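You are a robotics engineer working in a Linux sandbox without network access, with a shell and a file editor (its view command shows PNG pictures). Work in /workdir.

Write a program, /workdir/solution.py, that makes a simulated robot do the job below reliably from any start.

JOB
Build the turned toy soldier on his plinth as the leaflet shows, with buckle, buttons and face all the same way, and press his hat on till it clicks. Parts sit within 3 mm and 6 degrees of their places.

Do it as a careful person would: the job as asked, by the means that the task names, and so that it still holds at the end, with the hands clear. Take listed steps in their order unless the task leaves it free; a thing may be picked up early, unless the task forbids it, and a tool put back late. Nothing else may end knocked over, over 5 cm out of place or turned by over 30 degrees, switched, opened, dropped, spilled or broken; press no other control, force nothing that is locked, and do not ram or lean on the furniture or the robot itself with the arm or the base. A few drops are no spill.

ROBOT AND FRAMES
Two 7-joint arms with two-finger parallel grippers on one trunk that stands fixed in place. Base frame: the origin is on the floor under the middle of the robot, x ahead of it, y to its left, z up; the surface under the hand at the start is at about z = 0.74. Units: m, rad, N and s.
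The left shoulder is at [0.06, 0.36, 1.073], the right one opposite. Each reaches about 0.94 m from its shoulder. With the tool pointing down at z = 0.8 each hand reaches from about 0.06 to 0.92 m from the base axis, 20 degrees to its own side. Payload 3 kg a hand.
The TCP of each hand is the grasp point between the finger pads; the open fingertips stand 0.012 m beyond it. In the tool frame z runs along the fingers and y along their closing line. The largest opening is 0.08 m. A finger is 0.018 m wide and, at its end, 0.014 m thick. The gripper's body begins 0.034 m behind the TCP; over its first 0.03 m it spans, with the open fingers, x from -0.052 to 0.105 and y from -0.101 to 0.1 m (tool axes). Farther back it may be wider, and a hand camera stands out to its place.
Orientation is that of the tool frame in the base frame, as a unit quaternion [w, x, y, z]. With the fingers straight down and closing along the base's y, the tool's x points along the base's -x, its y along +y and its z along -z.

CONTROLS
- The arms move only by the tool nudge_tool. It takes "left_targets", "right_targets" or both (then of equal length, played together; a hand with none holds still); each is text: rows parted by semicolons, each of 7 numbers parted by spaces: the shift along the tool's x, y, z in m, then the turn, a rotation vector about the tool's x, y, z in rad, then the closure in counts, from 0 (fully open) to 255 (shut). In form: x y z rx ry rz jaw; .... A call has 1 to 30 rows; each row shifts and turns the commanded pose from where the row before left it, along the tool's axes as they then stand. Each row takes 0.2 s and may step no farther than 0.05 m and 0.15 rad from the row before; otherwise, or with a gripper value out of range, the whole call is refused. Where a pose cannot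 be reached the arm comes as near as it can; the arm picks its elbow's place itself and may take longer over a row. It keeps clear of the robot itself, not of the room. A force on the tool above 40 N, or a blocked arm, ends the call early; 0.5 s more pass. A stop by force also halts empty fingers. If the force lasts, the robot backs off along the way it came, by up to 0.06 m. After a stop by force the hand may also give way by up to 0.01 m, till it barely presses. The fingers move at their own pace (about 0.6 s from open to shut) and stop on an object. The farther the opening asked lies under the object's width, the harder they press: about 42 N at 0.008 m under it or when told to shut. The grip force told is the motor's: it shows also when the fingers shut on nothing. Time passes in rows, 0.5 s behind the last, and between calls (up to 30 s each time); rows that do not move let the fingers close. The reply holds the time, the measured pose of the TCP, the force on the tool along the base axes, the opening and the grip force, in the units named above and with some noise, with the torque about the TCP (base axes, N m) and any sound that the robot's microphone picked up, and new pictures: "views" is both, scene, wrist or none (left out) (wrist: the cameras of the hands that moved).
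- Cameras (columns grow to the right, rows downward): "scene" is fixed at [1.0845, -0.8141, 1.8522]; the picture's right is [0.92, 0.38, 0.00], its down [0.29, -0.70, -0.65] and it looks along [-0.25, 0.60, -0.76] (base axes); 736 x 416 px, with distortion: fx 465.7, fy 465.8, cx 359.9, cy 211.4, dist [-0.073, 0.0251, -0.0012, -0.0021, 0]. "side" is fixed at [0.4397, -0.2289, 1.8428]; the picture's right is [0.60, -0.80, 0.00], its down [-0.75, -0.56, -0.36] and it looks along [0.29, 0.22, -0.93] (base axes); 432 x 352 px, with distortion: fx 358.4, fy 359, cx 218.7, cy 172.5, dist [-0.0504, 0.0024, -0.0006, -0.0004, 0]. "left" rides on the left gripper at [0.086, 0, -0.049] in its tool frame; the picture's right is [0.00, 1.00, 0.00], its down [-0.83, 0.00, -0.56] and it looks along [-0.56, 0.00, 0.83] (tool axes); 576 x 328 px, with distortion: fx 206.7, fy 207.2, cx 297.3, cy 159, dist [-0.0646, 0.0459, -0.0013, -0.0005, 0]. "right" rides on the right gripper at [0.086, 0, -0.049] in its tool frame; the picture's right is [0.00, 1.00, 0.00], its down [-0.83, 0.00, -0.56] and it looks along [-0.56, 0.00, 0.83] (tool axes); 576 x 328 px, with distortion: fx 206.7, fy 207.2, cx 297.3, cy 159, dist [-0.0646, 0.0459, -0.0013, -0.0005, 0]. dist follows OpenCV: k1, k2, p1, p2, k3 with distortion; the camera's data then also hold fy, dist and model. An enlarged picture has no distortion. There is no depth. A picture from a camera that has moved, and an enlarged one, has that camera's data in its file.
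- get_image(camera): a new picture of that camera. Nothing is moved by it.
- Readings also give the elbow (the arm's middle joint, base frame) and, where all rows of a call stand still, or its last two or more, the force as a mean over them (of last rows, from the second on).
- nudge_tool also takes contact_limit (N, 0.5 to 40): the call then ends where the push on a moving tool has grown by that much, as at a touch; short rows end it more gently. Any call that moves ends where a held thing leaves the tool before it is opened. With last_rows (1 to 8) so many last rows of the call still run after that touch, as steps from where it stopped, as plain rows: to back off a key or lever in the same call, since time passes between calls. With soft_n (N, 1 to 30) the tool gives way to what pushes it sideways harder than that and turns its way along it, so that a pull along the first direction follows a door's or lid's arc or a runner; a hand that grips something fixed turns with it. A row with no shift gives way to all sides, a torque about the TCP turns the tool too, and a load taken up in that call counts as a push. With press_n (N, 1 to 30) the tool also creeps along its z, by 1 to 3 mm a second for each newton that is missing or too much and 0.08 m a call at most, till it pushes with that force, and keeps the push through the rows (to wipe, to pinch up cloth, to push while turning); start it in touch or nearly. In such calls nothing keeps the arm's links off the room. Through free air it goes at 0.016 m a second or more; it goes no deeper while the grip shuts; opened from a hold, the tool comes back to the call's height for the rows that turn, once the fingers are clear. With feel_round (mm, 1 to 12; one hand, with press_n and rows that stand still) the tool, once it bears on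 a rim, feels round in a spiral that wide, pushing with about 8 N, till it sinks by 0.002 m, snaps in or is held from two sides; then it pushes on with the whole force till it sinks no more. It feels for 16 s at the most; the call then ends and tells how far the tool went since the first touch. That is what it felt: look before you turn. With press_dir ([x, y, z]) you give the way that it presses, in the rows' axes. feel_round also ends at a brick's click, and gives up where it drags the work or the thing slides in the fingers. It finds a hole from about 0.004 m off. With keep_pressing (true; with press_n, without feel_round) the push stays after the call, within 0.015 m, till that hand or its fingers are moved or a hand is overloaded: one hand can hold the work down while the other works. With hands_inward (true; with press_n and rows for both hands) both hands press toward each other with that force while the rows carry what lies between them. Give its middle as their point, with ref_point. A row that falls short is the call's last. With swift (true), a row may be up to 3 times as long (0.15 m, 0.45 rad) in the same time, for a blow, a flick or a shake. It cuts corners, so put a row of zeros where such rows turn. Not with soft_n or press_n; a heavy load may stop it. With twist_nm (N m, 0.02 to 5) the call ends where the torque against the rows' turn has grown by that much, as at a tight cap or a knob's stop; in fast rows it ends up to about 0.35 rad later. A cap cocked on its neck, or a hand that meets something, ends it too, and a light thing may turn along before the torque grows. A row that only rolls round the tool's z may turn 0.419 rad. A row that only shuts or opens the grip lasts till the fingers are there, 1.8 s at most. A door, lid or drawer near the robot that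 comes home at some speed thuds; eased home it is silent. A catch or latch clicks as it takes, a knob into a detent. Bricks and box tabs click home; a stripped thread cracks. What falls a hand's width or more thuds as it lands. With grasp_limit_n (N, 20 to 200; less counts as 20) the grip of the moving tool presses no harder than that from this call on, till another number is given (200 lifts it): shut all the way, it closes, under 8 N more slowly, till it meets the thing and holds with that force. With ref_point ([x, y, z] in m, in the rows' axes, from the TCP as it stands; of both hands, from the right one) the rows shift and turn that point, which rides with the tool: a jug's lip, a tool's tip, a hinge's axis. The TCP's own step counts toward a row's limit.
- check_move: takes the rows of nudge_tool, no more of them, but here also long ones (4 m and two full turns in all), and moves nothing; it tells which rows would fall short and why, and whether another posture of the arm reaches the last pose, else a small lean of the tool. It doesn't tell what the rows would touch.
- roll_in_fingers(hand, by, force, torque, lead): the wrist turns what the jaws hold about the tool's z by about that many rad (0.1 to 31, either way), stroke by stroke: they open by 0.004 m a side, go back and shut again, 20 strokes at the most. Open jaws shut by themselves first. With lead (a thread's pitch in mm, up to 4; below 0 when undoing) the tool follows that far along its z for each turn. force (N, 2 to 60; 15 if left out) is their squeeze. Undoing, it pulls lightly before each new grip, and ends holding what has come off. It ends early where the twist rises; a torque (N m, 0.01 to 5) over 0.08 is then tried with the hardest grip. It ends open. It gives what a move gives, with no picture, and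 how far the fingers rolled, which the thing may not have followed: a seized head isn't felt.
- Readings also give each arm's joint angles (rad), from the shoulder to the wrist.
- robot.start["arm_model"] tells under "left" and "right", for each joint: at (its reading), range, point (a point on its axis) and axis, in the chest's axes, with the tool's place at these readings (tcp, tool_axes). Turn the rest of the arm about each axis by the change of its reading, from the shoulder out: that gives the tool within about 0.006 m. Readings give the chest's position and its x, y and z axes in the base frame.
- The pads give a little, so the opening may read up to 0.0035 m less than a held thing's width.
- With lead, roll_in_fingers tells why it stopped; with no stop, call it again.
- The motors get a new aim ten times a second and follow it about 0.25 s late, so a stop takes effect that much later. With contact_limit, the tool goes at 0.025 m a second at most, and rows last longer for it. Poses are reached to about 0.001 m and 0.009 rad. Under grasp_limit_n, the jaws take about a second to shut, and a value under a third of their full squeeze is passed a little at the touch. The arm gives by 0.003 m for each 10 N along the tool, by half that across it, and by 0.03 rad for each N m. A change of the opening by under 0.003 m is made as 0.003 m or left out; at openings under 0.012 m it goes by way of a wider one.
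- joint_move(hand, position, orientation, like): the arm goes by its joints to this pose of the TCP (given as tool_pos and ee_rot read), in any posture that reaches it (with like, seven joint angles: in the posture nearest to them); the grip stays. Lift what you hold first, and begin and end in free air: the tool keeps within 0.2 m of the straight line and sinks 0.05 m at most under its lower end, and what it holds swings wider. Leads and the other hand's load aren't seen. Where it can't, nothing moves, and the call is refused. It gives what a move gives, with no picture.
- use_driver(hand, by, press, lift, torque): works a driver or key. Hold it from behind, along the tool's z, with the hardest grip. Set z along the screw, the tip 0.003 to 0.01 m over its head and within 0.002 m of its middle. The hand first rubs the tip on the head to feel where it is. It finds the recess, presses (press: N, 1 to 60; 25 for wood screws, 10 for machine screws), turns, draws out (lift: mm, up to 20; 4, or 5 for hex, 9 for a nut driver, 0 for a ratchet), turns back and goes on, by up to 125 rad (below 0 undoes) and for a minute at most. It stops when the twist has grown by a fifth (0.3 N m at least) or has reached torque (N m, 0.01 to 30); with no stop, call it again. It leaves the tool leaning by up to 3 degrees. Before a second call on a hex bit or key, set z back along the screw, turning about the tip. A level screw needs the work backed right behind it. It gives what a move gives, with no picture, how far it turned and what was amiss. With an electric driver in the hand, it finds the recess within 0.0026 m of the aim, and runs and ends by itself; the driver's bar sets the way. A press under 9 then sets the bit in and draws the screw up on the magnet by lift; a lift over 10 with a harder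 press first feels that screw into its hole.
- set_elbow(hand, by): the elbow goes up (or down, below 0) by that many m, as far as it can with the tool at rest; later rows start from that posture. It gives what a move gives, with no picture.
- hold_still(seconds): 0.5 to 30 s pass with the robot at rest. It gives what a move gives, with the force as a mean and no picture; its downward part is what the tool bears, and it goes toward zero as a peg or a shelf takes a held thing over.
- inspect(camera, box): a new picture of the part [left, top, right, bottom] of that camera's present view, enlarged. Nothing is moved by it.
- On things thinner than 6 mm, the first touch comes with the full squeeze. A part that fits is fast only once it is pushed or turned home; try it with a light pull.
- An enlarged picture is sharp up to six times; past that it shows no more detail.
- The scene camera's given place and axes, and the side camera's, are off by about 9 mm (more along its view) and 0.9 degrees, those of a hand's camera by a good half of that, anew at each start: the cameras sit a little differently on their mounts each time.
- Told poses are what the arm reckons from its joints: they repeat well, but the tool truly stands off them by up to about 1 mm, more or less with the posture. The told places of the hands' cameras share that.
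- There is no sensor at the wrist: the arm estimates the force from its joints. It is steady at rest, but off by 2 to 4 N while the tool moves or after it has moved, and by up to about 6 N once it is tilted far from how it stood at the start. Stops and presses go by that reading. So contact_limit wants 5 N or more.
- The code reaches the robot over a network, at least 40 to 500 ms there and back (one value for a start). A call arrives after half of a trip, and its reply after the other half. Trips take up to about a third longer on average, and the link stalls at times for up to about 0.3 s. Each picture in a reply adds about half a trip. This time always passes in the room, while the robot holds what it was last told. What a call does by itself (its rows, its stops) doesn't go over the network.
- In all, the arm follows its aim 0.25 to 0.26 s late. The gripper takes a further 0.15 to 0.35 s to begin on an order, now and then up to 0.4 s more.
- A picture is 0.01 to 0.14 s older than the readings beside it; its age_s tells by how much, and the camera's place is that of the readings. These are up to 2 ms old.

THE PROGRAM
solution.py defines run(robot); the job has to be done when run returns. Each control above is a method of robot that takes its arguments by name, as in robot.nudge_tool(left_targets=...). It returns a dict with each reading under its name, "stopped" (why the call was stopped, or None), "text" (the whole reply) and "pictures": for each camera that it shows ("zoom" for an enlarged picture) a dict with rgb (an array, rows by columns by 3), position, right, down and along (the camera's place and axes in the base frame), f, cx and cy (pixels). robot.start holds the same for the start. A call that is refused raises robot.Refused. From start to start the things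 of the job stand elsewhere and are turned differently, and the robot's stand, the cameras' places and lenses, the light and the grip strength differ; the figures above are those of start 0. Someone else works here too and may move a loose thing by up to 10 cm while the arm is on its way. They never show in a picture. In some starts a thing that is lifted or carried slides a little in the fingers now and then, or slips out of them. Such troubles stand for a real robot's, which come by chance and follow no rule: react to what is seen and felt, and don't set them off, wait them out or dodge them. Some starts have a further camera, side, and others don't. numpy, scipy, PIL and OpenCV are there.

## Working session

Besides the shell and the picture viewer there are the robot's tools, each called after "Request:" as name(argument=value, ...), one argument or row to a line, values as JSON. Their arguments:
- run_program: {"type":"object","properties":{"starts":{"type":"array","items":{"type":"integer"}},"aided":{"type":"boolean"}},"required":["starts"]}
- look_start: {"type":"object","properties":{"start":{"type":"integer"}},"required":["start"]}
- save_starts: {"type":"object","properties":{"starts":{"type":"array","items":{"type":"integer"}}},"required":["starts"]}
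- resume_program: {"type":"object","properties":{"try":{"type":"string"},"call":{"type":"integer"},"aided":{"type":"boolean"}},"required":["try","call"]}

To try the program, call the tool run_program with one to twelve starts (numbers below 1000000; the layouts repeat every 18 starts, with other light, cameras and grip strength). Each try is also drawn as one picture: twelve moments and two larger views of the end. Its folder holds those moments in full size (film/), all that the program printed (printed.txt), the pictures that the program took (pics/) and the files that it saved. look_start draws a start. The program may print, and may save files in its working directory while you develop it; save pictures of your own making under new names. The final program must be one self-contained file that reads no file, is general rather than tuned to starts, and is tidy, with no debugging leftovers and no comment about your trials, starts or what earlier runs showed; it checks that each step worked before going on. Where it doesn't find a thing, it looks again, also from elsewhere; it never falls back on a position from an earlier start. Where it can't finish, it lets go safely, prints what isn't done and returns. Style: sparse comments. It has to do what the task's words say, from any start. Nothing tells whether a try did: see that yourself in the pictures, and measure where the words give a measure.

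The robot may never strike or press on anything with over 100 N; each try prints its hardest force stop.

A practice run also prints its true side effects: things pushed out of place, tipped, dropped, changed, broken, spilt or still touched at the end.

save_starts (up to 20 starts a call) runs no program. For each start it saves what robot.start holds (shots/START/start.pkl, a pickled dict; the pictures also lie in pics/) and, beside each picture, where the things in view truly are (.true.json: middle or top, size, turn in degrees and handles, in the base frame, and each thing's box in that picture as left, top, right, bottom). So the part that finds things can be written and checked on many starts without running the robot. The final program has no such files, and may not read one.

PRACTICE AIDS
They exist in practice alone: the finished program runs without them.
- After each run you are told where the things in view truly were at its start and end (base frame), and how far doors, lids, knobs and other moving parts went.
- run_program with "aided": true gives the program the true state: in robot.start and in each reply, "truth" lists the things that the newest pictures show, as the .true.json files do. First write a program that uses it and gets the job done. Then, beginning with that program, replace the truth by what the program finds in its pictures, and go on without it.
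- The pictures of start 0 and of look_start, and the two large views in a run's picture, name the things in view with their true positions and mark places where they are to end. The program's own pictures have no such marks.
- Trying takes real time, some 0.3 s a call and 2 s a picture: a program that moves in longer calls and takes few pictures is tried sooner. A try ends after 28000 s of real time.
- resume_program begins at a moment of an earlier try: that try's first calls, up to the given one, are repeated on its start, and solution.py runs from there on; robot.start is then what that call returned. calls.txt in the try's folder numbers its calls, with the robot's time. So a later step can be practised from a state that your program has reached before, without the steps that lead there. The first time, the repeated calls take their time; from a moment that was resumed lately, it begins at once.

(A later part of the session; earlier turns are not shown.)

```bash
cd /workdir && wc -l src/*.py && sed -n 1,260p solution.py
```

```text
   214 src/a_geom.py
   118 src/b_const.py
   238 src/c_vision.py
    48 src/d_kin.py
   135 src/e1_room.py
   229 src/e2_find.py
   306 src/f_hand.py
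   303 src/g_plan.py
   570 src/h_job.py
  2161 total
"""Builds the toy soldier: finds each part with the hand cameras, sets it on its pegs, and looks whether it sits."""
import contextlib
import itertools
import re
from dataclasses import dataclass
from functools import cached_property, lru_cache, partial

import cv2
import numpy as np
from scipy.sparse.csgraph import dijkstra
from scipy.spatial.transform import Rotation

MM = 0.001
DEG = np.pi / 180
UP = np.array([0.0, 0.0, 1.0])


# ---------------------------------------------------------------- poses

def unit(v):
    return v / np.maximum(np.linalg.norm(v, axis=-1, keepdims=True), 1e-12)


def rot(vec):
    return Rotation.from_rotvec(vec).as_matrix()


def rotvec(R):
    return Rotation.from_matrix(R).as_rotvec()


def rot_x(a):
    return rot([a, 0, 0])


def rot_y(a):
    return rot([0, a, 0])


def rot_z(a):
    return rot([0, 0, a])


def squared(M):
    u, _, v = np.linalg.svd(M)
    return u @ v


def pose(p=(0, 0, 0), R=None):
    T = np.eye(4)
    T[:3, 3] = p
    if R is not None:
        T[:3, :3] = R
    return T


def inv(T):
    return pose(-T[:3, :3].T @ T[:3, 3], T[:3, :3].T)


def apply(T, points):
    return np.asarray(points) @ T[:3, :3].T + T[:3, 3]


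def shifted(T, by):
    return pose(T[:3, 3] + by, T[:3, :3])


def heading(v):
    return np.arctan2(v[1], v[0])


def wrap(a):
    return (a + np.pi) % (2 * np.pi) - np.pi


def angle_between(a, b):
    return np.arccos(np.clip(unit(a) @ unit(b), -1, 1))


def swing(a, b):
    """The shortest turn that takes direction a to direction b."""
    axis = np.cross(a, b)
    if np.linalg.norm(axis) < 1e-9:
        axis = np.cross(a, [0.6, 0.8, 0.1])
    return rot(unit(axis) * angle_between(a, b))


# ---------------------------------------------------------------- shapes

WOOD, MAT, RED, BLUE, GOLD, WHITE, BLACK, SKIN, DOWEL, BROWN, STEEL = range(11)


class Solid:
    """A profile of (radius, height, paint) in mm, swept round a point, a line or a rectangle."""

    def __init__(self, profile, at=(0, 0, 0), core=(0, 0), sides=48, turn=None):
        profile = np.array(profile, float)
        self.r, self.z = profile[:, 0] * MM, profile[:, 1] * MM
        self.paint = profile[:, 2].astype(int)
        self.core = np.array(core) * MM
        self.frame = pose(np.array(at) * MM, turn)
        self.sides = sides

    def distance(self, points):
        p = (points - self.frame[:3, 3]) @ self.frame[:3, :3]
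        dx, dy, z = abs(p[..., 0]) - self.core[0], abs(p[..., 1]) - self.core[1], p[..., 2]
        out = np.hypot(np.maximum(dx, 0), np.maximum(dy, 0)) + np.minimum(np.maximum(dx, dy), 0)
        out -= np.interp(z, self.z, self.r)
        up = np.maximum(self.z[0] - z, z - self.z[-1])
        return np.hypot(np.maximum(out, 0), np.maximum(up, 0)) + np.minimum(np.maximum(out, up), 0)

    def mesh(self):
        """Edges (ends, the normals of the faces beside them, crispness) and spots on the faces."""
        a = (np.arange(self.sides) + 0.5) * 2 * np.pi / self.sides
        round_ = np.c_[np.cos(a), np.sin(a)] * (1 + np.pi ** 2 / 3 / self.sides ** 2)
        outline = self.r[:, None, None] * round_ + np.sign(round_) * self.core
        v = np.dstack([outline, np.repeat(self.z[:, None], self.sides, 1)])
        w = np.roll(v, -1, 1)
        walls = unit(np.cross(w[1:] - v[:-1], v[1:] - w[:-1]))
        cap = np.tile(UP, (1, self.sides, 1))
        faces = np.concatenate([-cap, walls, cap])
        paint = np.r_[self.paint[0], self.paint]
        rings = (v, w, faces[:-1], faces[1:], np.repeat((paint[:-1] != paint[1:])[:, None], self.sides, 1))
        seams = (v[:-1], v[1:], np.roll(walls, 1, 1), walls, np.zeros(walls.shape[:2], bool))
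        p, q, n, m = (np.concatenate([x, y]).reshape(-1, 3) for x, y in zip(rings[:4], seams[:4]))
        painted = np.concatenate([rings[4], seams[4]]).ravel()
        crisp = np.where(painted, 1.0, 0.5 * ((n * m).sum(1) < 0.82))

        spots = []
        for k in range(len(self.z) - 1):
            rows = max(1, int(np.hypot(self.z[k + 1] - self.z[k], self.r[k + 1] - self.r[k]) / 0.004))
            for s in (np.arange(rows) + 0.5) / rows:
                for t in (0.5,) if self.sides > 4 and not self.core.any() else np.linspace(0.05, 0.95, 9):
                    mix = [v[j] * (1 - t) + w[j] * t for j in (k, k + 1)]
                    area = np.linalg.norm(np.cross(w[k + 1] - v[k], v[k + 1] - w[k]), axis=1) / 2 / rows
                    area = area if self.sides > 4 and not self.core.any() else area / 9
                    spots.append(np.c_[mix[0] * (1 - s) + mix[1] * s, walls[k], area, 0 * area + self.paint[k]])
        half = self.core + self.r.max()
        step = max(0.002, np.sqrt(half[0] * half[1]) / 7)
        grid = np.array([(x, y, 0) for x in np.arange(step / 2 - half[0], half[0], step)
                         for y in np.arange(step / 2 - half[1], half[1], step)]).reshape(-1, 3)
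        for k, way in ((0, -1), (-1, 1)):
            gap = np.linalg.norm(np.maximum(abs(grid[:, :2]) - self.core, 0), axis=1)
            g = grid[gap <= self.r[k]] + self.z[k] * UP
            spots.append(np.c_[g, np.tile([0, 0, way, step ** 2, self.paint[k]], (len(g), 1))])
        spots = np.concatenate(spots)
        R = self.frame[:3, :3].T
        spots[:, :3], spots[:, 3:6] = apply(self.frame, spots[:, :3]), spots[:, 3:6] @ R
        return np.c_[apply(self.frame, p), apply(self.frame, q), n @ R, m @ R, crisp], spots


def box(low, high, paint):
    low, high = np.array(low, float), np.array(high, float)
    mid = (low + high) / 2
    return Solid([(0.01, low[2], paint), (0.01, high[2], paint)], (*mid[:2], 0), (high - mid)[:2], sides=4)


def ball(at, r, paint):
    a = np.linspace(0.1, np.pi - 0.1, 9)
    return Solid([(r * np.sin(t), -r * np.cos(t), paint) for t in a], at, sides=16)


def peg(x, y, r, z0, z1, chamfer=1.0):
    return Solid([(r, z0, DOWEL), (r, z1 - chamfer, DOWEL), (r - chamfer, z1, DOWEL)], (x, y, 0), sides=24)


def turned(paint, *profile, **options):
    """A solid from (radius, height) pairs; a third entry changes the paint from there on."""
    rows = []
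    for r, z, *new in profile:
        paint = new[0] if new else paint
        rows.append((r, z, paint))
    return Solid(rows, **options)


def hole(x, y, z, r):
    return [((x, y, z), (0, 0, 1), r, None), ((x, y, 0), (0, 0, -1), r, None)]


def daub(x, y, z, r, paint):
    return (x, y, z), unit(np.array([x, y, 0.0])), r, paint


class Shape:
    """Solids, and round marks on them as (middle, normal, radius, paint), in mm."""

    def __init__(self, solids, marks=()):
        self.solids = solids
        edges, spots = map(list, zip(*(s.mesh() for s in solids)))
        spots = np.concatenate(spots)
        spots = spots[self.distance(spots[:, :3] + spots[:, 3:6] * 0.3 * MM) > 0]
        a = np.linspace(0, 2 * np.pi, 25)
        for middle, normal, r, paint in marks:
            ring = (middle + r * np.c_[np.cos(a), np.sin(a), 0 * a] @ swing(UP, np.array(normal)).T) * MM
            edges.append(np.c_[ring[:-1], ring[1:], np.tile([*normal, *normal, 1], (24, 1))])
            spots = spots[np.linalg.norm(spots[:, :3] / MM - middle, axis=1) > r + 0.5]
            if paint is not None:
                spots = np.r_[spots, [np.r_[np.array(middle) * MM, normal, np.pi * (r * MM) ** 2, paint]]]
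        self.edges, self.spots = np.concatenate(edges), spots
        ends = self.edges[:, :3]
        self.middle = (ends.min(0) + ends.max(0)) / 2
        self.size = np.linalg.norm(ends - self.middle, axis=1).max()
        self.height = ends[:, 2].max()

    @cached_property
    def corners(self):
        """Points a few millimetres apart along the sharp edges."""
        sharp = self.edges[self.edges[:, 12] > 0]
        points = np.concatenate([np.linspace(e[:3], e[3:6], int(np.linalg.norm(e[3:6] - e[:3]) / 0.005) + 1) for e in sharp])
        return points[np.unique(np.round(points / 0.004), axis=0, return_index=True)[1]]

    def distance(self, points):
        return np.min([s.distance(points) for s in self.solids], axis=0)


# ---------------------------------------------------------------- the toy and its surroundings

# A part's frame has its origin in the middle of its underside; the soldier faces along -y.
SIDES = (1, -1)
BRAIDS = ((24.9, 7.9), (25.75, 17.5), (26.3, 27.3))
SHAPES = {
    "plinth": Shape([turned(BROWN, (54.8, 0), (54.9, 8.3), (52.6, 10.2), (50.5, 15.3), (45.7, 21.3))]
                    + [peg(13.5 * s, 0, 4, 21.3, 93.8) for s in SIDES]),
    "boot": Shape([turned(BLACK, (11.3, 0), (12.1, 0.6), (12.1, 6.1), (10.4, 10.4), (11, 21.7, GOLD), (12.2, 22),
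                          (12.2, 25.5), (11.5, 26.1, BLACK), (11.49, 26.11))], hole(0, 0, 26.1, 5.4)),
    "leg": Shape([turned(WHITE, (9.75, 0), (10.42, 0.6), (11.25, 10.2), (11.42, 17), (11.25, 23.8), (10.42, 33.4),
                         (9.75, 34))],
                 hole(0, 0, 34, 5.4)),
    "skirt": Shape([turned(GOLD, (27.9, 0), (27.95, 2.6, RED), (28, 7.8), (24.05, 17.7))]
                   + [peg(0, 12 * s, 3, 17.7, 38.7) for s in SIDES], hole(13.5, 0, 17.7, 4.4) + hole(-13.5, 0, 17.7, 4.4)),
    "belt": Shape([turned(BLACK, (23.5, 0), (24.35, 0.7), (24.45, 8.2), (23.65, 9)),
                   box((-7, -25.7, 0.7), (7, -23.4, 8.3), GOLD)], hole(0, 12, 9, 3.4) + hole(0, -12, 9, 3.4)),
    "chest": Shape([turned(RED, (23.4, 0), (24.5, 7.9), (25.7, 20), (26.1, 31.7), (25.6, 37.3), (22.7, 41.6))]
                   + [peg(12 * s, 0, 3, 41.6, 50.2) for s in SIDES]
                   + [turned(GOLD, (2.95, r - 1.5), (2.95, r + 0.2), (2, r + 1.6), (1, r + 2.1), at=(0, 0, z), sides=16,
                             turn=rot_z(22 * s * DEG) @ rot_x(np.pi / 2)) for s in SIDES for r, z in BRAIDS]
                   + [turned(WHITE, (1.4, -8), (1.4, 8), at=(0, 0.85 - r, z), sides=16, turn=rot_y(np.pi / 2))
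                      for r, z in BRAIDS]),
    "yoke": Shape([turned(BLUE, (13.9, 0), (14, 9), core=(34.7, 0)), peg(0, 0, 4, 9, 23, 1.2)],
                  [mark for s in SIDES for mark in hole(12 * s, 0, 9, 3.35) + hole(36.5 * s, 0, 9, 6.8)]),
    "arm": Shape([turned(WHITE, (6.35, 10.3), (6.35, 15.9, RED), (6.35, 59.7), sides=32),
                  turned(GOLD, (10.45, 59.7), (10.45, 68.1), (7.2, 72.2), sides=32), ball((0, 0, 5.8), 5.85, SKIN)]),
    "head": Shape([turned(GOLD, (16.9, 0), (17, 3.4, SKIN), (19, 6.9), (19.6, 18), (18.85, 33.4)), peg(0, 0, 4, 33.4, 49.4, 1.2),
                   turned(SKIN, (2.8, 18.5), (2.3, 22.3), (1.2, 23.6), at=(0, 0, 20.5), sides=16, turn=rot_x(np.pi / 2))],
                  [mark for s in SIDES for mark in (daub(6.4 * s, -18.5, 24.3, 2.7, WHITE),
                                                    daub(6.4 * s, -18.6, 24.3, 1.6, BLACK), daub(11 * s, -16.4, 18, 3, RED))]),
    "brim": Shape([turned(BLACK, (25.15, 0), (25.9, 0.8), (25.9, 3.9), (24.9, 4.9))], hole(0, 0, 4.9, 5.4)),
    "hat": Shape([turned(GOLD, (19.1, 0), (19.1, 5.6), (18.7, 5.95, BLUE), (21.2, 32.6), (20.4, 33.4))], hole(0, 0, 33.4, 4.2)),
    "plume": Shape([turned(WHITE, (5.5, 14.5), (7.85, 20.6), (7.9, 28), (5.9, 34.3), (3.2, 37.2), (1.8, 38.5), sides=24),
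                    turned(GOLD, (5.8, 11.4), (5.8, 14.5), sides=24), turned(DOWEL, (2.1, 0), (3, 0.6), (3, 11.4), sides=16)]),
    "body board": Shape([box((-129.7, -124.7, 0), (129.7, 124.7, 8.5), WOOD), box((-126, -121, 8.5), (126, 121, 9), MAT)]),
    "head board": Shape([box((-139.7, -134.7, 0), (139.7, 134.7, 8.5), WOOD), box((-136, -131, 8.5), (136, 131, 9), MAT),
                         box((79, -10, 9), (111, 110, 37), DOWEL), box((81, -89, 9), (109, -61, 21), DOWEL),
                         turned(DOWEL, (14.2, 9), (14.2, 16), at=(-75, -85, 0), sides=24)]),
    "leaflet": Shape([turned(WHITE, (0.01, -3), (0.01, 0), at=(84, 0, 124), core=(150, 212), sides=4, turn=rot_y(-56 * DEG))]),
}


@dataclass
```

```bash
cd /workdir && sed -n 260,760p solution.py
```

```text
@dataclass
class Kind:
    paint: int
    fold: int  # in how many turns about its axis it looks the same; 0 for all
    bands: list  # from and to which height the fingers may take it, and its width there; the first is for building
    steady: float = 0  # the tilt from which it surely falls back upright; all tilts are in degrees
    tilts: tuple = (0,)  # as it is laid out
    fallen: tuple = ()


KINDS = {
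    "plinth": Kind(BROWN, 2, []),
    "boot": Kind(BLACK, 0, [(19, 25.5, 24.4)], 30, (0, 90), (180,)),
    "leg": Kind(WHITE, 0, [(10, 24, 22.8)], 20, (0, 90)),
    "skirt": Kind(RED, 2, [(0.3, 7.8, 56)], 50, fallen=(114, 135)),
    "belt": Kind(BLACK, 1, [(0.7, 8.2, 48.9)], 60, fallen=(90,)),
    "chest": Kind(RED, 1, [(22, 37, 52.2)], 30, fallen=(86, 156)),
    "yoke": Kind(BLUE, 2, [(12.5, 21.8, 8)], 50, fallen=(90, 129)),
    "arm": Kind(RED, 0, [(59.7, 68.1, 20.9), (38, 50, 12.7), (26, 38, 12.7), (14, 26, 12.7), (4, 8, 11.7)],
                0, (85,), (180,)),
    "head": Kind(SKIN, 1, [(11, 28, 39.2)], 30, fallen=(89, 135)),
    "brim": Kind(BLACK, 0, [(0.8, 3.9, 51.8)], 60),
    "hat": Kind(BLUE, 0, [(26, 32.6, 42.4)], 30, fallen=(87, 180)),
    "plume": Kind(WHITE, 0, [(20.6, 28, 15.8)], 0, (0, 85)),
}
LOOKALIKES = (("plinth",), ("skirt", "chest"), ("yoke", "hat"), ("brim", "belt"), ("head",), ("arm",), ("boot",),
              ("leg", "plume"))


@dataclass
class Step:
    """A part, the part whose pegs or hole guide it, its seat on that part, and the way in to the seat (mm)."""
    kind: str
    guide: str
    seat: tuple
    depth: float


STEPS = ([Step("boot", "plinth", (13.5 * s, 0, 21.3), 72.5) for s in SIDES]
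         + [Step("leg", "plinth", (13.5 * s, 0, 47.4), 46.4) for s in SIDES]
         + [Step("skirt", "plinth", (0, 0, 81.4), 12.4), Step("belt", "skirt", (0, 0, 17.7), 21),
            Step("chest", "skirt", (0, 0, 27.1), 11.6), Step("yoke", "chest", (0, 0, 41.8), 8.4)]
         + [Step("arm", "yoke", (36.5 * s, 0, -50.7), 59.7) for s in SIDES]
         + [Step("head", "yoke", (0, 0, 9.6), 13.4), Step("brim", "head", (0, 0, 33.7), 15.7),
            Step("hat", "head", (0, 0, 39.3), 10.1), Step("plume", "hat", (0, 0, 22), 11.4)])

TABLE = 0.74
TABLE_FRONT = 0.5
WIDEST = 0.08
CLEARANCE = 0.0012
ELBOW_STRAIGHTEST = 0.45
DOWN = np.diag([-1.0, 1.0, -1.0])
CAMERA_PITCH = 0.598
MOUNT = pose((0.0859, 0, -0.049), rot_y(-CAMERA_PITCH) @ rot_z(np.pi / 2))
SQUEEZE = 35
MOST_TRIES = 14
ANY_TILT = range(0, 181, 20)
TURNS_IN_HAND = np.array([(0, 0, 0)] + [s * np.array(turn) for s in SIDES for turn in (
    (0, 6, 0), (0, 13, 0), (0, 22, 0), (5, 0, 0), (12, 0, 0), (0, 0, 5), (0, 0, 12))]) * DEG
AIMS = np.array([(0, 0), (0, 0), (1.2, 0), (-1.2, 0), (0, 1.2), (0, -1.2)]) * MM
STATIONS = ((0.58, 1.13, 27, 0.0), (0.65, 1.14, 19, 0.05), (0.52, 1.14, 34, -0.04))
RACK = Shape(SHAPES["head board"].solids[2:4])
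FLAT = ("body board", "head board")

# The straight edges of a finger that its camera sees, from the pad's face, in mm.
FINGER_EDGES = np.array([(8.63, 14.42, 7, 8.77, 14.44, -4.5), (8.72, 9.52, 7.5, 8.92, 9.45, -4.5),
                         (7.77, 13, 10.32, 7.28, 1, 10.44), (-8.43, 7, -6.08, -6.97, 1.3, -6.67),
                         (7.5, 8.08, -6.21, -7, 8.09, -6.23), (9.06, 16.08, -6.96, 10.42, 24.22, -21.09),
                         (10.4, 25.39, -23.44, 10.46, 25.38, -29.94)]) * MM

# For each paint, beside the table's wood: coolness, pinkness and log brightness, then their spreads.
PAINTS = np.array([(0, 0, 0, 0.04, 0.025, 0.4), (0.51, 0.03, -0.3, 0.04, 0.025, 0.35), (-0.65, 1.05, -0.5, 0.3, 0.25, 0.5),
                   (1.15, 0.28, -0.55, 0.3, 0.1, 0.5), (-0.55, -0.5, -0.15, 0.3, 0.22, 0.5), (0.42, 0.09, 0.35, 0.08, 0.035, 0.4),
                   (0.5, 0.14, -0.8, 0.06, 0.04, 0.55), (0.08, 0.1, 0.2, 0.09, 0.035, 0.45), (-0.04, 0, -0.2, 0.12, 0.06, 0.5),
                   (-0.02, 0.15, -0.6, 0.13, 0.04, 0.35)], np.float32)


# ---------------------------------------------------------------- pictures

class View:
    """An undistorted picture, its camera's pose, and the things known to stand in the way."""

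    def __init__(self, rgb, f, centre, camera, blockers=(), wood=None, tool=None):
        self.rgb, self.f, self.centre, self.camera = rgb, f, np.array(centre), camera
        self.blockers, self.wood, self.tool = list(blockers), wood, tool
        self.smooth = cv2.GaussianBlur(rgb.astype(np.float32), (0, 0), 0.7)
        self.fields = {}

    def behind(self, things):
        """The same view with these things in the way as well."""
        return View(self.rgb, self.f, self.centre, self.camera, self.blockers + [(t.shape, t.T) for t in things], self.wood)

    def project(self, points):
        p = (points - self.camera[:3, 3]) @ self.camera[:3, :3]
        return self.centre + self.f * p[..., :2] / np.maximum(p[..., 2:], 1e-3)

    def scale(self, point):
        """Pixels for each metre at the point."""
        return self.f / max((point - self.camera[:3, 3]) @ self.camera[:3, 2], 0.02)

    def slopes(self, points, normal):
        """How fast each point's image moves along its normal as the point moves."""
        p = (points - self.camera[:3, 3]) @ self.camera[:3, :3]
        return self.f / p[:, 2:] * np.c_[normal, -(normal * p[:, :2]).sum(1) / p[:, 2]] @ self.camera[:3, :3].T

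    def tints(self):
        r, g, b = np.moveaxis(np.log(cv2.GaussianBlur(self.smooth, (0, 0), 0.6) + 6), -1, 0)
        return np.dstack([b - r, r + b - 2 * g, (r + g + b) / 3])

    @cached_property
    def paints(self):
        """For each paint and pixel: how likely that paint is, beside the likeliest."""
        tints = self.tints() - self.wood
        odds = np.array([(1 + (((tints - p[:3]) / p[3:]) ** 2).sum(2) / 8) ** -5 / p[3:].prod() ** 0.7 for p in PAINTS])
        return np.sqrt(odds / odds.max(0)).astype(np.float16)

    def edge_field(self, tolerance):
        """For eight directions: how clear an edge lies within so many pixels."""
        if tolerance not in self.fields:
            dx, dy = (cv2.Sobel(self.smooth, -1, k, 1 - k) / 8 for k in (1, 0))
            angles = np.arange(8) * np.pi / 8
            strength = np.array([contrast(dx * np.cos(a) + dy * np.sin(a), self.smooth) for a in angles], np.float32)
            clear = strength ** 2 / (1 + strength ** 2) * (strength > 0.9 * strength.max(0))
            disc = cv2.getStructuringElement(cv2.MORPH_ELLIPSE, (2 * tolerance + 1,) * 2)
            field = np.array([cv2.GaussianBlur(cv2.dilate(c, disc), (0, 0), 0.5 * tolerance) for c in clear])
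            field[:, (0, -1)] = field[:, :, (0, -1)] = 0.3
            self.fields[tolerance] = field.astype(np.float16)
        return self.fields[tolerance]

    def inside(self, uv, margin=2):
        h, w = self.rgb.shape[:2]
        return (uv[..., 0] > margin) & (uv[..., 0] < w - 1 - margin) & (uv[..., 1] > margin) & (uv[..., 1] < h - 1 - margin)


def contrast(change, colour):
    """A change of colour, measured by the faintest that counts as an edge."""
    grey = change.mean(-1)
    return np.sqrt(grey ** 2 + 2 * ((change - grey[..., None]) ** 2).sum(-1)) / (0.03 * colour.mean(-1) + 1.5)


def sample(image, uv):
    uv = uv.astype(np.float32)
    return cv2.remap(image, uv[..., 0], uv[..., 1], cv2.INTER_LINEAR, borderMode=cv2.BORDER_REPLICATE)


def hidden(points, eye, shape, T, margin):
    """Which points the shape at T hides from the eye."""
    back = inv(T)
    points, eye = apply(back, points), apply(back, eye)
    way = unit(eye - points)
    along = ((shape.middle - points) * way).sum(1)
    room = (shape.size + 0.002) ** 2 - ((shape.middle - points) ** 2).sum(1) + along ** 2
    half = np.sqrt(np.maximum(room, 0))
    t, end = np.maximum(along - half, 0.8 * MM), np.minimum(along + half, np.linalg.norm(eye - points, axis=1))
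    live, out = np.flatnonzero((room > 0) & (t < end)), np.zeros(len(points), bool)
    for _ in range(40):
        if not len(live):
            break
        d = shape.distance(points[live] + way[live] * t[live, None])
        out[live[d < margin]] = True
        t[live] += np.maximum(0.8 * d, 0.3 * MM + 0.08 * np.minimum(t[live], 0.015))
        live = live[(d >= margin) & (t[live] < end[live])]
    return out


def visible(view, shape, T, points, margin=0.6 * MM):
    world, eye = apply(T, points), view.camera[:3, 3]
    keep = np.flatnonzero(view.inside(view.project(world)))
    for other, at, gap in [(shape, T, -0.12 * MM)] + [(s, at, margin) for s, at in view.blockers]:
        keep = keep[~hidden(world[keep], eye, other, at, gap)]
    return keep


def outline(view, shape, T, count=400):
    """Points on the edges that the view should show: place, direction and weight."""
    e = shape.edges
    to_eye = unit(apply(inv(T), view.camera[:3, 3]) - (e[:, :3] + e[:, 3:6]) / 2)
    a, b = (e[:, 6:9] * to_eye).sum(1), (e[:, 9:12] * to_eye).sum(1)
    weight = np.where(a * b < 0, 1.0, e[:, 12] * (a > 0))
    k = np.flatnonzero(weight)
    length = np.linalg.norm(np.cross(e[k, 3:6] - e[k, :3], to_eye[k]), axis=1)
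    total = np.cumsum(length)
    at = (np.arange(count) + 0.5) / count * total[-1]
    i = np.searchsorted(total, at)
    k, s = k[i], ((total[i] - at) / length[i])[:, None]
    points = e[k, :3] * s + e[k, 3:6] * (1 - s)
    keep = visible(view, shape, T, points)
    return points[keep], unit(e[k, 3:6] - e[k, :3])[keep], weight[k][keep]


def across(view, T, points, ways):
    world = apply(T, points)
    uv = view.project(world)
    t = unit(view.project(world + 1e-4 * ways @ T[:3, :3].T) - uv)
    return uv, np.c_[-t[:, 1], t[:, 0]]


def find_edges(view, uv, normal, reach):
    """The offset along each normal to the likeliest edge, and how clear that edge is."""
    step = 0.5 if reach < 6 else 1.0
    s = np.arange(-np.ceil(reach / step) - 2, np.ceil(reach / step) + 3) * step
    line = uv[:, None] + s[None, :, None] * normal[:, None]
    side = normal[:, None, ::-1] * [1.2, -1.2]
    colour = (sample(view.smooth, line - side) + sample(view.smooth, line) + sample(view.smooth, line + side)) / 3
    change = (colour[:, 2:] - colour[:, :-2]) / (2 * step)
    g = contrast(change, np.zeros(3))
    mid, strength = g[:, 1:-1], contrast(change[:, 1:-1], colour[:, 2:-2])
    clear = strength ** 2 / (1 + strength ** 2)
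    peak = (mid >= g[:, :-2]) & (mid > g[:, 2:])
    score = peak * clear * strength ** 0.25 * np.exp(-(s[2:-2] / reach) ** 2)
    rows, k = np.arange(len(uv)), score.argmax(1)
    lo, top, hi = g[rows, k], g[rows, k + 1], g[rows, k + 2]
    offset = s[k + 2] + step * np.clip((lo - hi) / (2 * np.minimum(lo - 2 * top + hi, -1e-6)), -1, 1)
    return offset, clear[rows, k] * peak[rows, k]


def pick_out(layers, layer, uv):
    u, v = np.moveaxis(np.round(uv).astype(int), -1, 0)
    return layers[layer, v.clip(0, layers.shape[1] - 1), u.clip(0, layers.shape[2] - 1)]


def edge_match(shapes, T, views, shifts, tolerance, count=90):
    """How well the outline agrees with the pictures' edges after each of the shifts."""
    found, wanted = np.zeros(len(shifts)), 1e-9
    for shape, view in zip(shapes, views):
        points, ways, weight = outline(view, shape, T, count)
        if len(points):
            normal = across(view, T, points, ways)[1]
            layer = np.round(np.arctan2(normal[:, 1], normal[:, 0]) * 8 / np.pi).astype(int) % 8
            field = view.edge_field(max(1, round(tolerance * view.scale(apply(T, shape.middle)))))
            found += pick_out(field, layer, view.project(apply(T, points) + shifts[:, None])) @ weight
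            wanted += weight.sum()
    return found / wanted


def paint_match(shape, T, views, shifts=np.zeros((1, 3)), count=70):
    """How well the paints agree with the pictures' colours; small patches count for more than their size."""
    found, wanted = np.zeros(len(shifts)), 1e-9
    spots, paint = shape.spots, shape.spots[:, 7].astype(int)
    for view in views:
        facing = (spots[:, 3:6] * unit(apply(inv(T), view.camera[:3, 3]) - spots[:, :3])).sum(1)
        area = spots[:, 6] * facing * (facing > 0.25)
        total = np.cumsum(area / (np.bincount(paint, area)[paint] + 2e-5) ** 0.4)
        k = np.searchsorted(total, (np.arange(count) + 0.5) / count * total[-1])
        k = k[visible(view, shape, T, spots[k, :3])]
        found += pick_out(view.paints, paint[k], view.project(apply(T, spots[k, :3]) + shifts[:, None])).sum(1, float)
        wanted += len(k)
    return found / wanted


def lattice(extent, step):
    axes = [np.arange(-(n := int(e / s + 0.5)), n + 1) * s for e, s in zip(extent, np.broadcast_to(step, 3))]
    return np.stack(np.meshgrid(*axes), -1).reshape(-1, 3)


def fit(shapes, T, views, doubt, reaches, slack=0.2 * MM, axes=np.eye(3), expected=None):
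    """Lays the outline on the edges in the views. Gives the pose and the share of the outline found.

    The doubt is that of the expected place and turn along the axes; each view may be off by the slack."""
    expected, middle = T if expected is None else expected, shapes[0].middle
    frame = np.kron(np.eye(2), axes)
    firmness = frame @ np.diag(np.asarray(doubt, float) ** -2) @ frame.T
    nudges, share = np.zeros((len(views), 3)), 0.0
    for reach in reaches:
        seen, found, wanted = [], 0.0, 1e-9
        for k, (shape, view) in enumerate(zip(shapes, views)):
            at, scale = shifted(T, nudges[k]), view.scale(apply(T, middle))
            points, ways, weight = outline(view, shape, at, 300 if len(shape.edges) < 3000 else 800)
            if len(points) > 10:
                uv, normal = across(view, at, points, ways)
                offset, clear = find_edges(view, uv, normal, max(reach * scale, 1.5))
                noise = np.hypot(0.4, 0.05 * MM * scale)
                seen.append((k, points, uv + offset[:, None] * normal, normal, 0.15 * weight * clear / noise ** 2,
                             max(reach * scale / 3, noise)))
                found += (weight * clear) @ (abs(offset) < max(1.0, 0.2 * MM * scale))
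                wanted += weight.sum()
        share = found / wanted
        for _ in range(4):
            pivot = apply(T, middle)
            H = np.eye(6 + nudges.size) / slack ** 2
            H[:6, :6] = firmness
            b = H @ np.r_[apply(expected, middle) - pivot, rotvec(expected[:3, :3] @ T[:3, :3].T), -nudges.ravel()]
            for k, points, target, normal, weight, spread_px in seen:
                world = apply(T, points)
                miss = ((target - views[k].project(world + nudges[k])) * normal).sum(1)
                g = views[k].slopes(world, normal)
                J, w = np.c_[g, np.cross(world - pivot, g), g], weight / (1 + (miss / spread_px) ** 2) ** 2
                rows = np.r_[:6, 6 + 3 * k:9 + 3 * k]
                H[np.ix_(rows, rows)] += J.T @ (J * w[:, None])
                b[rows] += J.T @ (w * miss)
            x = np.linalg.solve(H, b)
            T = pose(pivot + x[:3], rot(x[3:6])) @ pose(-pivot) @ T
            nudges += x[6:].reshape(-1, 3)
    return T, share


class FingerLines:
    middle, size = np.zeros(3), 0.0

    def __init__(self, width):
        ends = np.concatenate([(FINGER_EDGES + np.tile([0, width / 2, 0], 2)) * np.tile([1, s, 1], 2) for s in SIDES])
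        self.edges = np.c_[ends, np.tile([*-MOUNT[:3, 2], *-MOUNT[:3, 2], 1], (len(ends), 1))]

    def distance(self, points):
        return np.ones(len(points))


def true_mount(views, widths):
    """Where the camera truly sits on the hand, from views of the fingers at several openings."""
    views = [View(v.rgb, v.f, v.centre, np.eye(4)) for v in views]
    lines, told = [FingerLines(w) for w in widths], inv(MOUNT)
    shifts = lattice((0.015, 0.015, 0.028), (0.0013, 0.0013, 0.002))
    T = shifted(told, shifts[edge_match(lines, told, views, shifts, 0.8 * MM).argmax()])
    T, share = fit(lines, T, views, [0.02] * 3 + [0.015] * 3, np.array([2, 1.5, 1, 0.6, 0.4, 0.3, 0.3]) * MM, 0.02 * MM)
    return inv(T), share


# ---------------------------------------------------------------- the arms' geometry

class Chain:
    """One arm's joints. All methods take many postures at once."""

    def __init__(self, model, chest):
        self.at = np.array(model["at"])
        self.low, self.high = np.array(model["range"]).T
        self.points = apply(chest, model["point"])
        self.axes = unit(np.array(model["axis"]) @ chest[:3, :3].T)
        self.tool = chest @ pose(model["tcp"], squared(np.array(model["tool_axes"]).T))
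        self.shoulder = self.points[0]
        self.skews = np.cross(np.eye(3), self.axes[:, None])

    def forward(self, q):
        """The tool's pose, and each joint's point and axis."""
        turn = q - self.at
        R, p = np.tile(np.eye(3), (len(q), 1, 1)), np.zeros((len(q), 3))
        points, axes = [], []
        for k, K in enumerate(self.skews):
            points.append(p + R @ self.points[k])
            axes.append(R @ self.axes[k])
            s, c = np.sin(turn[:, k, None, None]), np.cos(turn[:, k, None, None])
            R = R @ (np.eye(3) + s * K + (1 - c) * (K @ K))
            p = points[-1] - R @ self.points[k]
        T = np.tile(np.eye(4), (len(q), 1, 1))
        T[:, :3, :3], T[:, :3, 3] = R @ self.tool[:3, :3], p + R @ self.tool[:3, 3]
        return T, np.stack(points, 1), np.stack(axes, 1)

    def solve(self, targets, q, rounds=30, margin=0.07):
        """Postures near q that reach the targets, and whether they do."""
        low, high = self.low + margin, self.high - margin
        low[3] = ELBOW_STRAIGHTEST + margin
        q = np.clip(q, low, high)
        scale = np.array([1, 1, 1, 0.2, 0.2, 0.2])
        for k in range(rounds + 1):
            T, points, axes = self.forward(q)
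            miss = np.c_[targets[..., :3, 3] - T[:, :3, 3],
                         rotvec(targets[..., :3, :3] @ T[:, :3, :3].transpose(0, 2, 1))] * scale
            reached = np.linalg.norm(miss, axis=1) < 0.3 * MM
            if k == rounds or reached.all():
                return q, reached
            J = np.dstack([np.cross(axes, T[:, None, :3, 3] - points), axes]) * scale
            damping = (2e-5 + 0.05 * (miss ** 2).sum(1))[:, None, None] * np.eye(6)
            for _ in range(2):
                step = (J @ np.linalg.solve(J.transpose(0, 2, 1) @ J + damping, miss[..., None]))[..., 0]
                J = J * ~(((q <= low) & (step < 0)) | ((q >= high) & (step > 0)))[..., None]
            q = np.clip(q + np.clip(step, -0.5, 0.5), low, high)


# ---------------------------------------------------------------- what is in the way

@dataclass(eq=False)
class Thing:
    kind: str
    T: np.ndarray
    score: float = 1.0
    built: bool = False
    berth: float = 0.004
    shape: Shape = None

    def __post_init__(self):
        self.shape = self.shape or SHAPES[self.kind]

    @property
    def middle(self):
        return apply(self.T, self.shape.middle)


class Assembly:
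    """Several things as one shape, in the base frame. Only those that are shown have an outline."""

    def __init__(self, things, shown):
        self.parts = [(t.shape, inv(t.T), t.middle) for t in things]
        self.edges = np.concatenate([np.c_[apply(t.T, e[:, :3]), apply(t.T, e[:, 3:6]), e[:, 6:9] @ t.T[:3, :3].T,
                                           e[:, 9:12] @ t.T[:3, :3].T, e[:, 12]] for t in shown for e in [t.shape.edges]])
        self.spots = np.concatenate([np.c_[apply(t.T, s[:, :3]), s[:, 3:6] @ t.T[:3, :3].T, s[:, 6:]]
                                     for t in shown for s in [t.shape.spots]])
        self.middle = np.mean([t.middle for t in shown], axis=0)
        self.size = max(np.linalg.norm(t.middle - self.middle) + t.shape.size for t in things)

    def distance(self, points):
        out = np.ones(len(points))
        for shape, back, middle in self.parts:
            d = np.linalg.norm(points - middle, axis=1) - shape.size
            if (d < 0.003).any():
                d[d < 0.003] = shape.distance(apply(back, points[d < 0.003]))
            out = np.minimum(out, d)
        return out


def as_one(things, shown=None):
    return Thing("soldier", np.eye(4), shape=Assembly(things, shown or things))


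def finger_solids(width):
    w = width / 2 / MM
    return [box((-x, min(s * (w + a), s * (w + b)), z0), (x, max(s * (w + a), s * (w + b)), z1), paint)
            for s in (1, -1)
            for x, a, b, z0, z1, paint in ((9, 0, 14, -9, 12, BLACK), (10, 5, 21, -19, -9, STEEL),
                                           (10.5, 10, 26, -35, -19, STEEL))]


def skin(solids, step):
    """Points all over the surfaces of boxes."""
    out = []
    for s in solids:
        low, high = np.r_[-s.core, s.z[0]], np.r_[s.core, s.z[-1]]
        g = np.stack(np.meshgrid(*(np.linspace(a, b, int((b - a) / step) + 2) for a, b in zip(low, high))), -1)
        g = g.reshape(-1, 3)
        out.append(apply(s.frame, g[((g == low) | (g == high)).any(1)]))
    return np.concatenate(out)


PALM = [box((-21, -102, -60), (21, 102, -34), STEEL), box((-32, -100, -105), (32, 100, -60), STEEL),
        box((-52, -17, -85), (-21, 17, -45), BLACK), box((30, -7, -92), (80, 7, -66), BLACK),
        Solid([(0.01, -13, BLACK), (0.01, 13, BLACK)], (90, 0, -60), (13, 14), 4, rot_y(-34 * DEG))]
PALM_POINTS = {True: skin(PALM, 0.012), False: skin(PALM, 0.05)}
PALM_SHAPE, PALM_LOW, PALM_HIGH = Shape(PALM), PALM_POINTS[False].min(0) - 0.02, PALM_POINTS[False].max(0) + 0.02
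FINGER_POINTS = {True: skin(finger_solids(1e-6), 0.005), False: skin(finger_solids(1e-6), 1)}


def finger_points(width, dense=True):
    p = FINGER_POINTS[dense]
    return p + np.sign(p[:, 1:2]) * [0, width / 2, 0]


@lru_cache(None)
def fingers_shape(width_mm):
    return Shape(finger_solids(width_mm * MM))


def spread(poses, points):
    return points @ poses[:, :3, :3].transpose(0, 2, 1) + poses[:, None, :3, 3]


class Room:
    def __init__(self):
        self.things, self.mishaps = [], []
        self.top, self.wall, self.brink = None, 0.49, -0.68

    def blockers(self, skip=()):
        """What may stand in a camera's way."""
        return [(RACK if t.kind == "head board" else t.shape, t.T) for t in self.things
                if t not in skip and t.kind != "body board"]

    def gap(self, points, skip=(), far=0.03):
        """Each point's distance from the nearest obstacle, up to far."""
        p = points.reshape(-1, 3)
        table = np.hypot(np.maximum(TABLE_FRONT - p[:, 0], 0), np.maximum(p[:, 2] - TABLE, 0))
        gap = np.where(table > 0, table, p[:, 2] - TABLE)
        gap = np.minimum(np.minimum(gap, far), np.minimum(self.wall - p[:, 1], p[:, 1] - self.brink))
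        for thing in self.things:
            if thing not in skip:
                near = np.flatnonzero(((p - thing.middle) ** 2).sum(1) < (thing.shape.size + far) ** 2)
                if len(near):
                    d = thing.shape.distance(apply(inv(thing.T), p[near]))
                    gap[near] = np.minimum(gap[near], d - thing.berth)
        return gap.reshape(points.shape[:-1])

    def palm_gap(self, tools, skip):
        """For tool poses close to one another, how far the gripper's body and its camera stay clear."""
        gap = self.gap(spread(tools, PALM_POINTS[False]), skip, far=0.012).min(1)
        middle = tools[:, :3, 3].mean(0) - 0.06 * tools[0, :3, 2]
        for thing in self.things:
            if thing not in skip and np.linalg.norm(thing.middle - middle) < thing.shape.size + 0.18:
                points = apply(thing.T, thing.shape.corners)
                points = points[np.linalg.norm(points - middle, axis=1) < 0.18]
                local = (points - tools[:, None, :3, 3]) @ tools[:, :3, :3]
                rows, _ = near = np.nonzero(((local > PALM_LOW) & (local < PALM_HIGH)).all(2))
                np.minimum.at(gap, rows, PALM_SHAPE.distance(local[near]) - thing.berth)
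        return gap


def arm_balls(chain, q):
    """Balls (middle, radius) that fill the arm from the elbow on; the last three fill the hand."""
    T, p, axes = chain.forward(q)
    elbow, wrist = p[:, 3], p[:, 5]
    balls = [(elbow + s * 0.05 * axes[:, 3], 0.068) for s in SIDES]
    balls += [(elbow + s * (wrist - elbow), 0.075) for s in (0.25, 0.5, 0.75)]
    balls += [(wrist + s * 0.065 * axes[:, 5], 0.06) for s in (1, 0, -1)]
    balls += [(T[:, :3] @ (x, y, -z, 1), r) for x, y, z, r in (
        (0, 0, 0.135, 0.06), (0, 0, 0.2, 0.055), (0, 0, 0.26, 0.055), (0, 0.06, 0.05, 0.075), (0, -0.06, 0.05, 0.075),
        (0.06, 0, 0.05, 0.075))]
```

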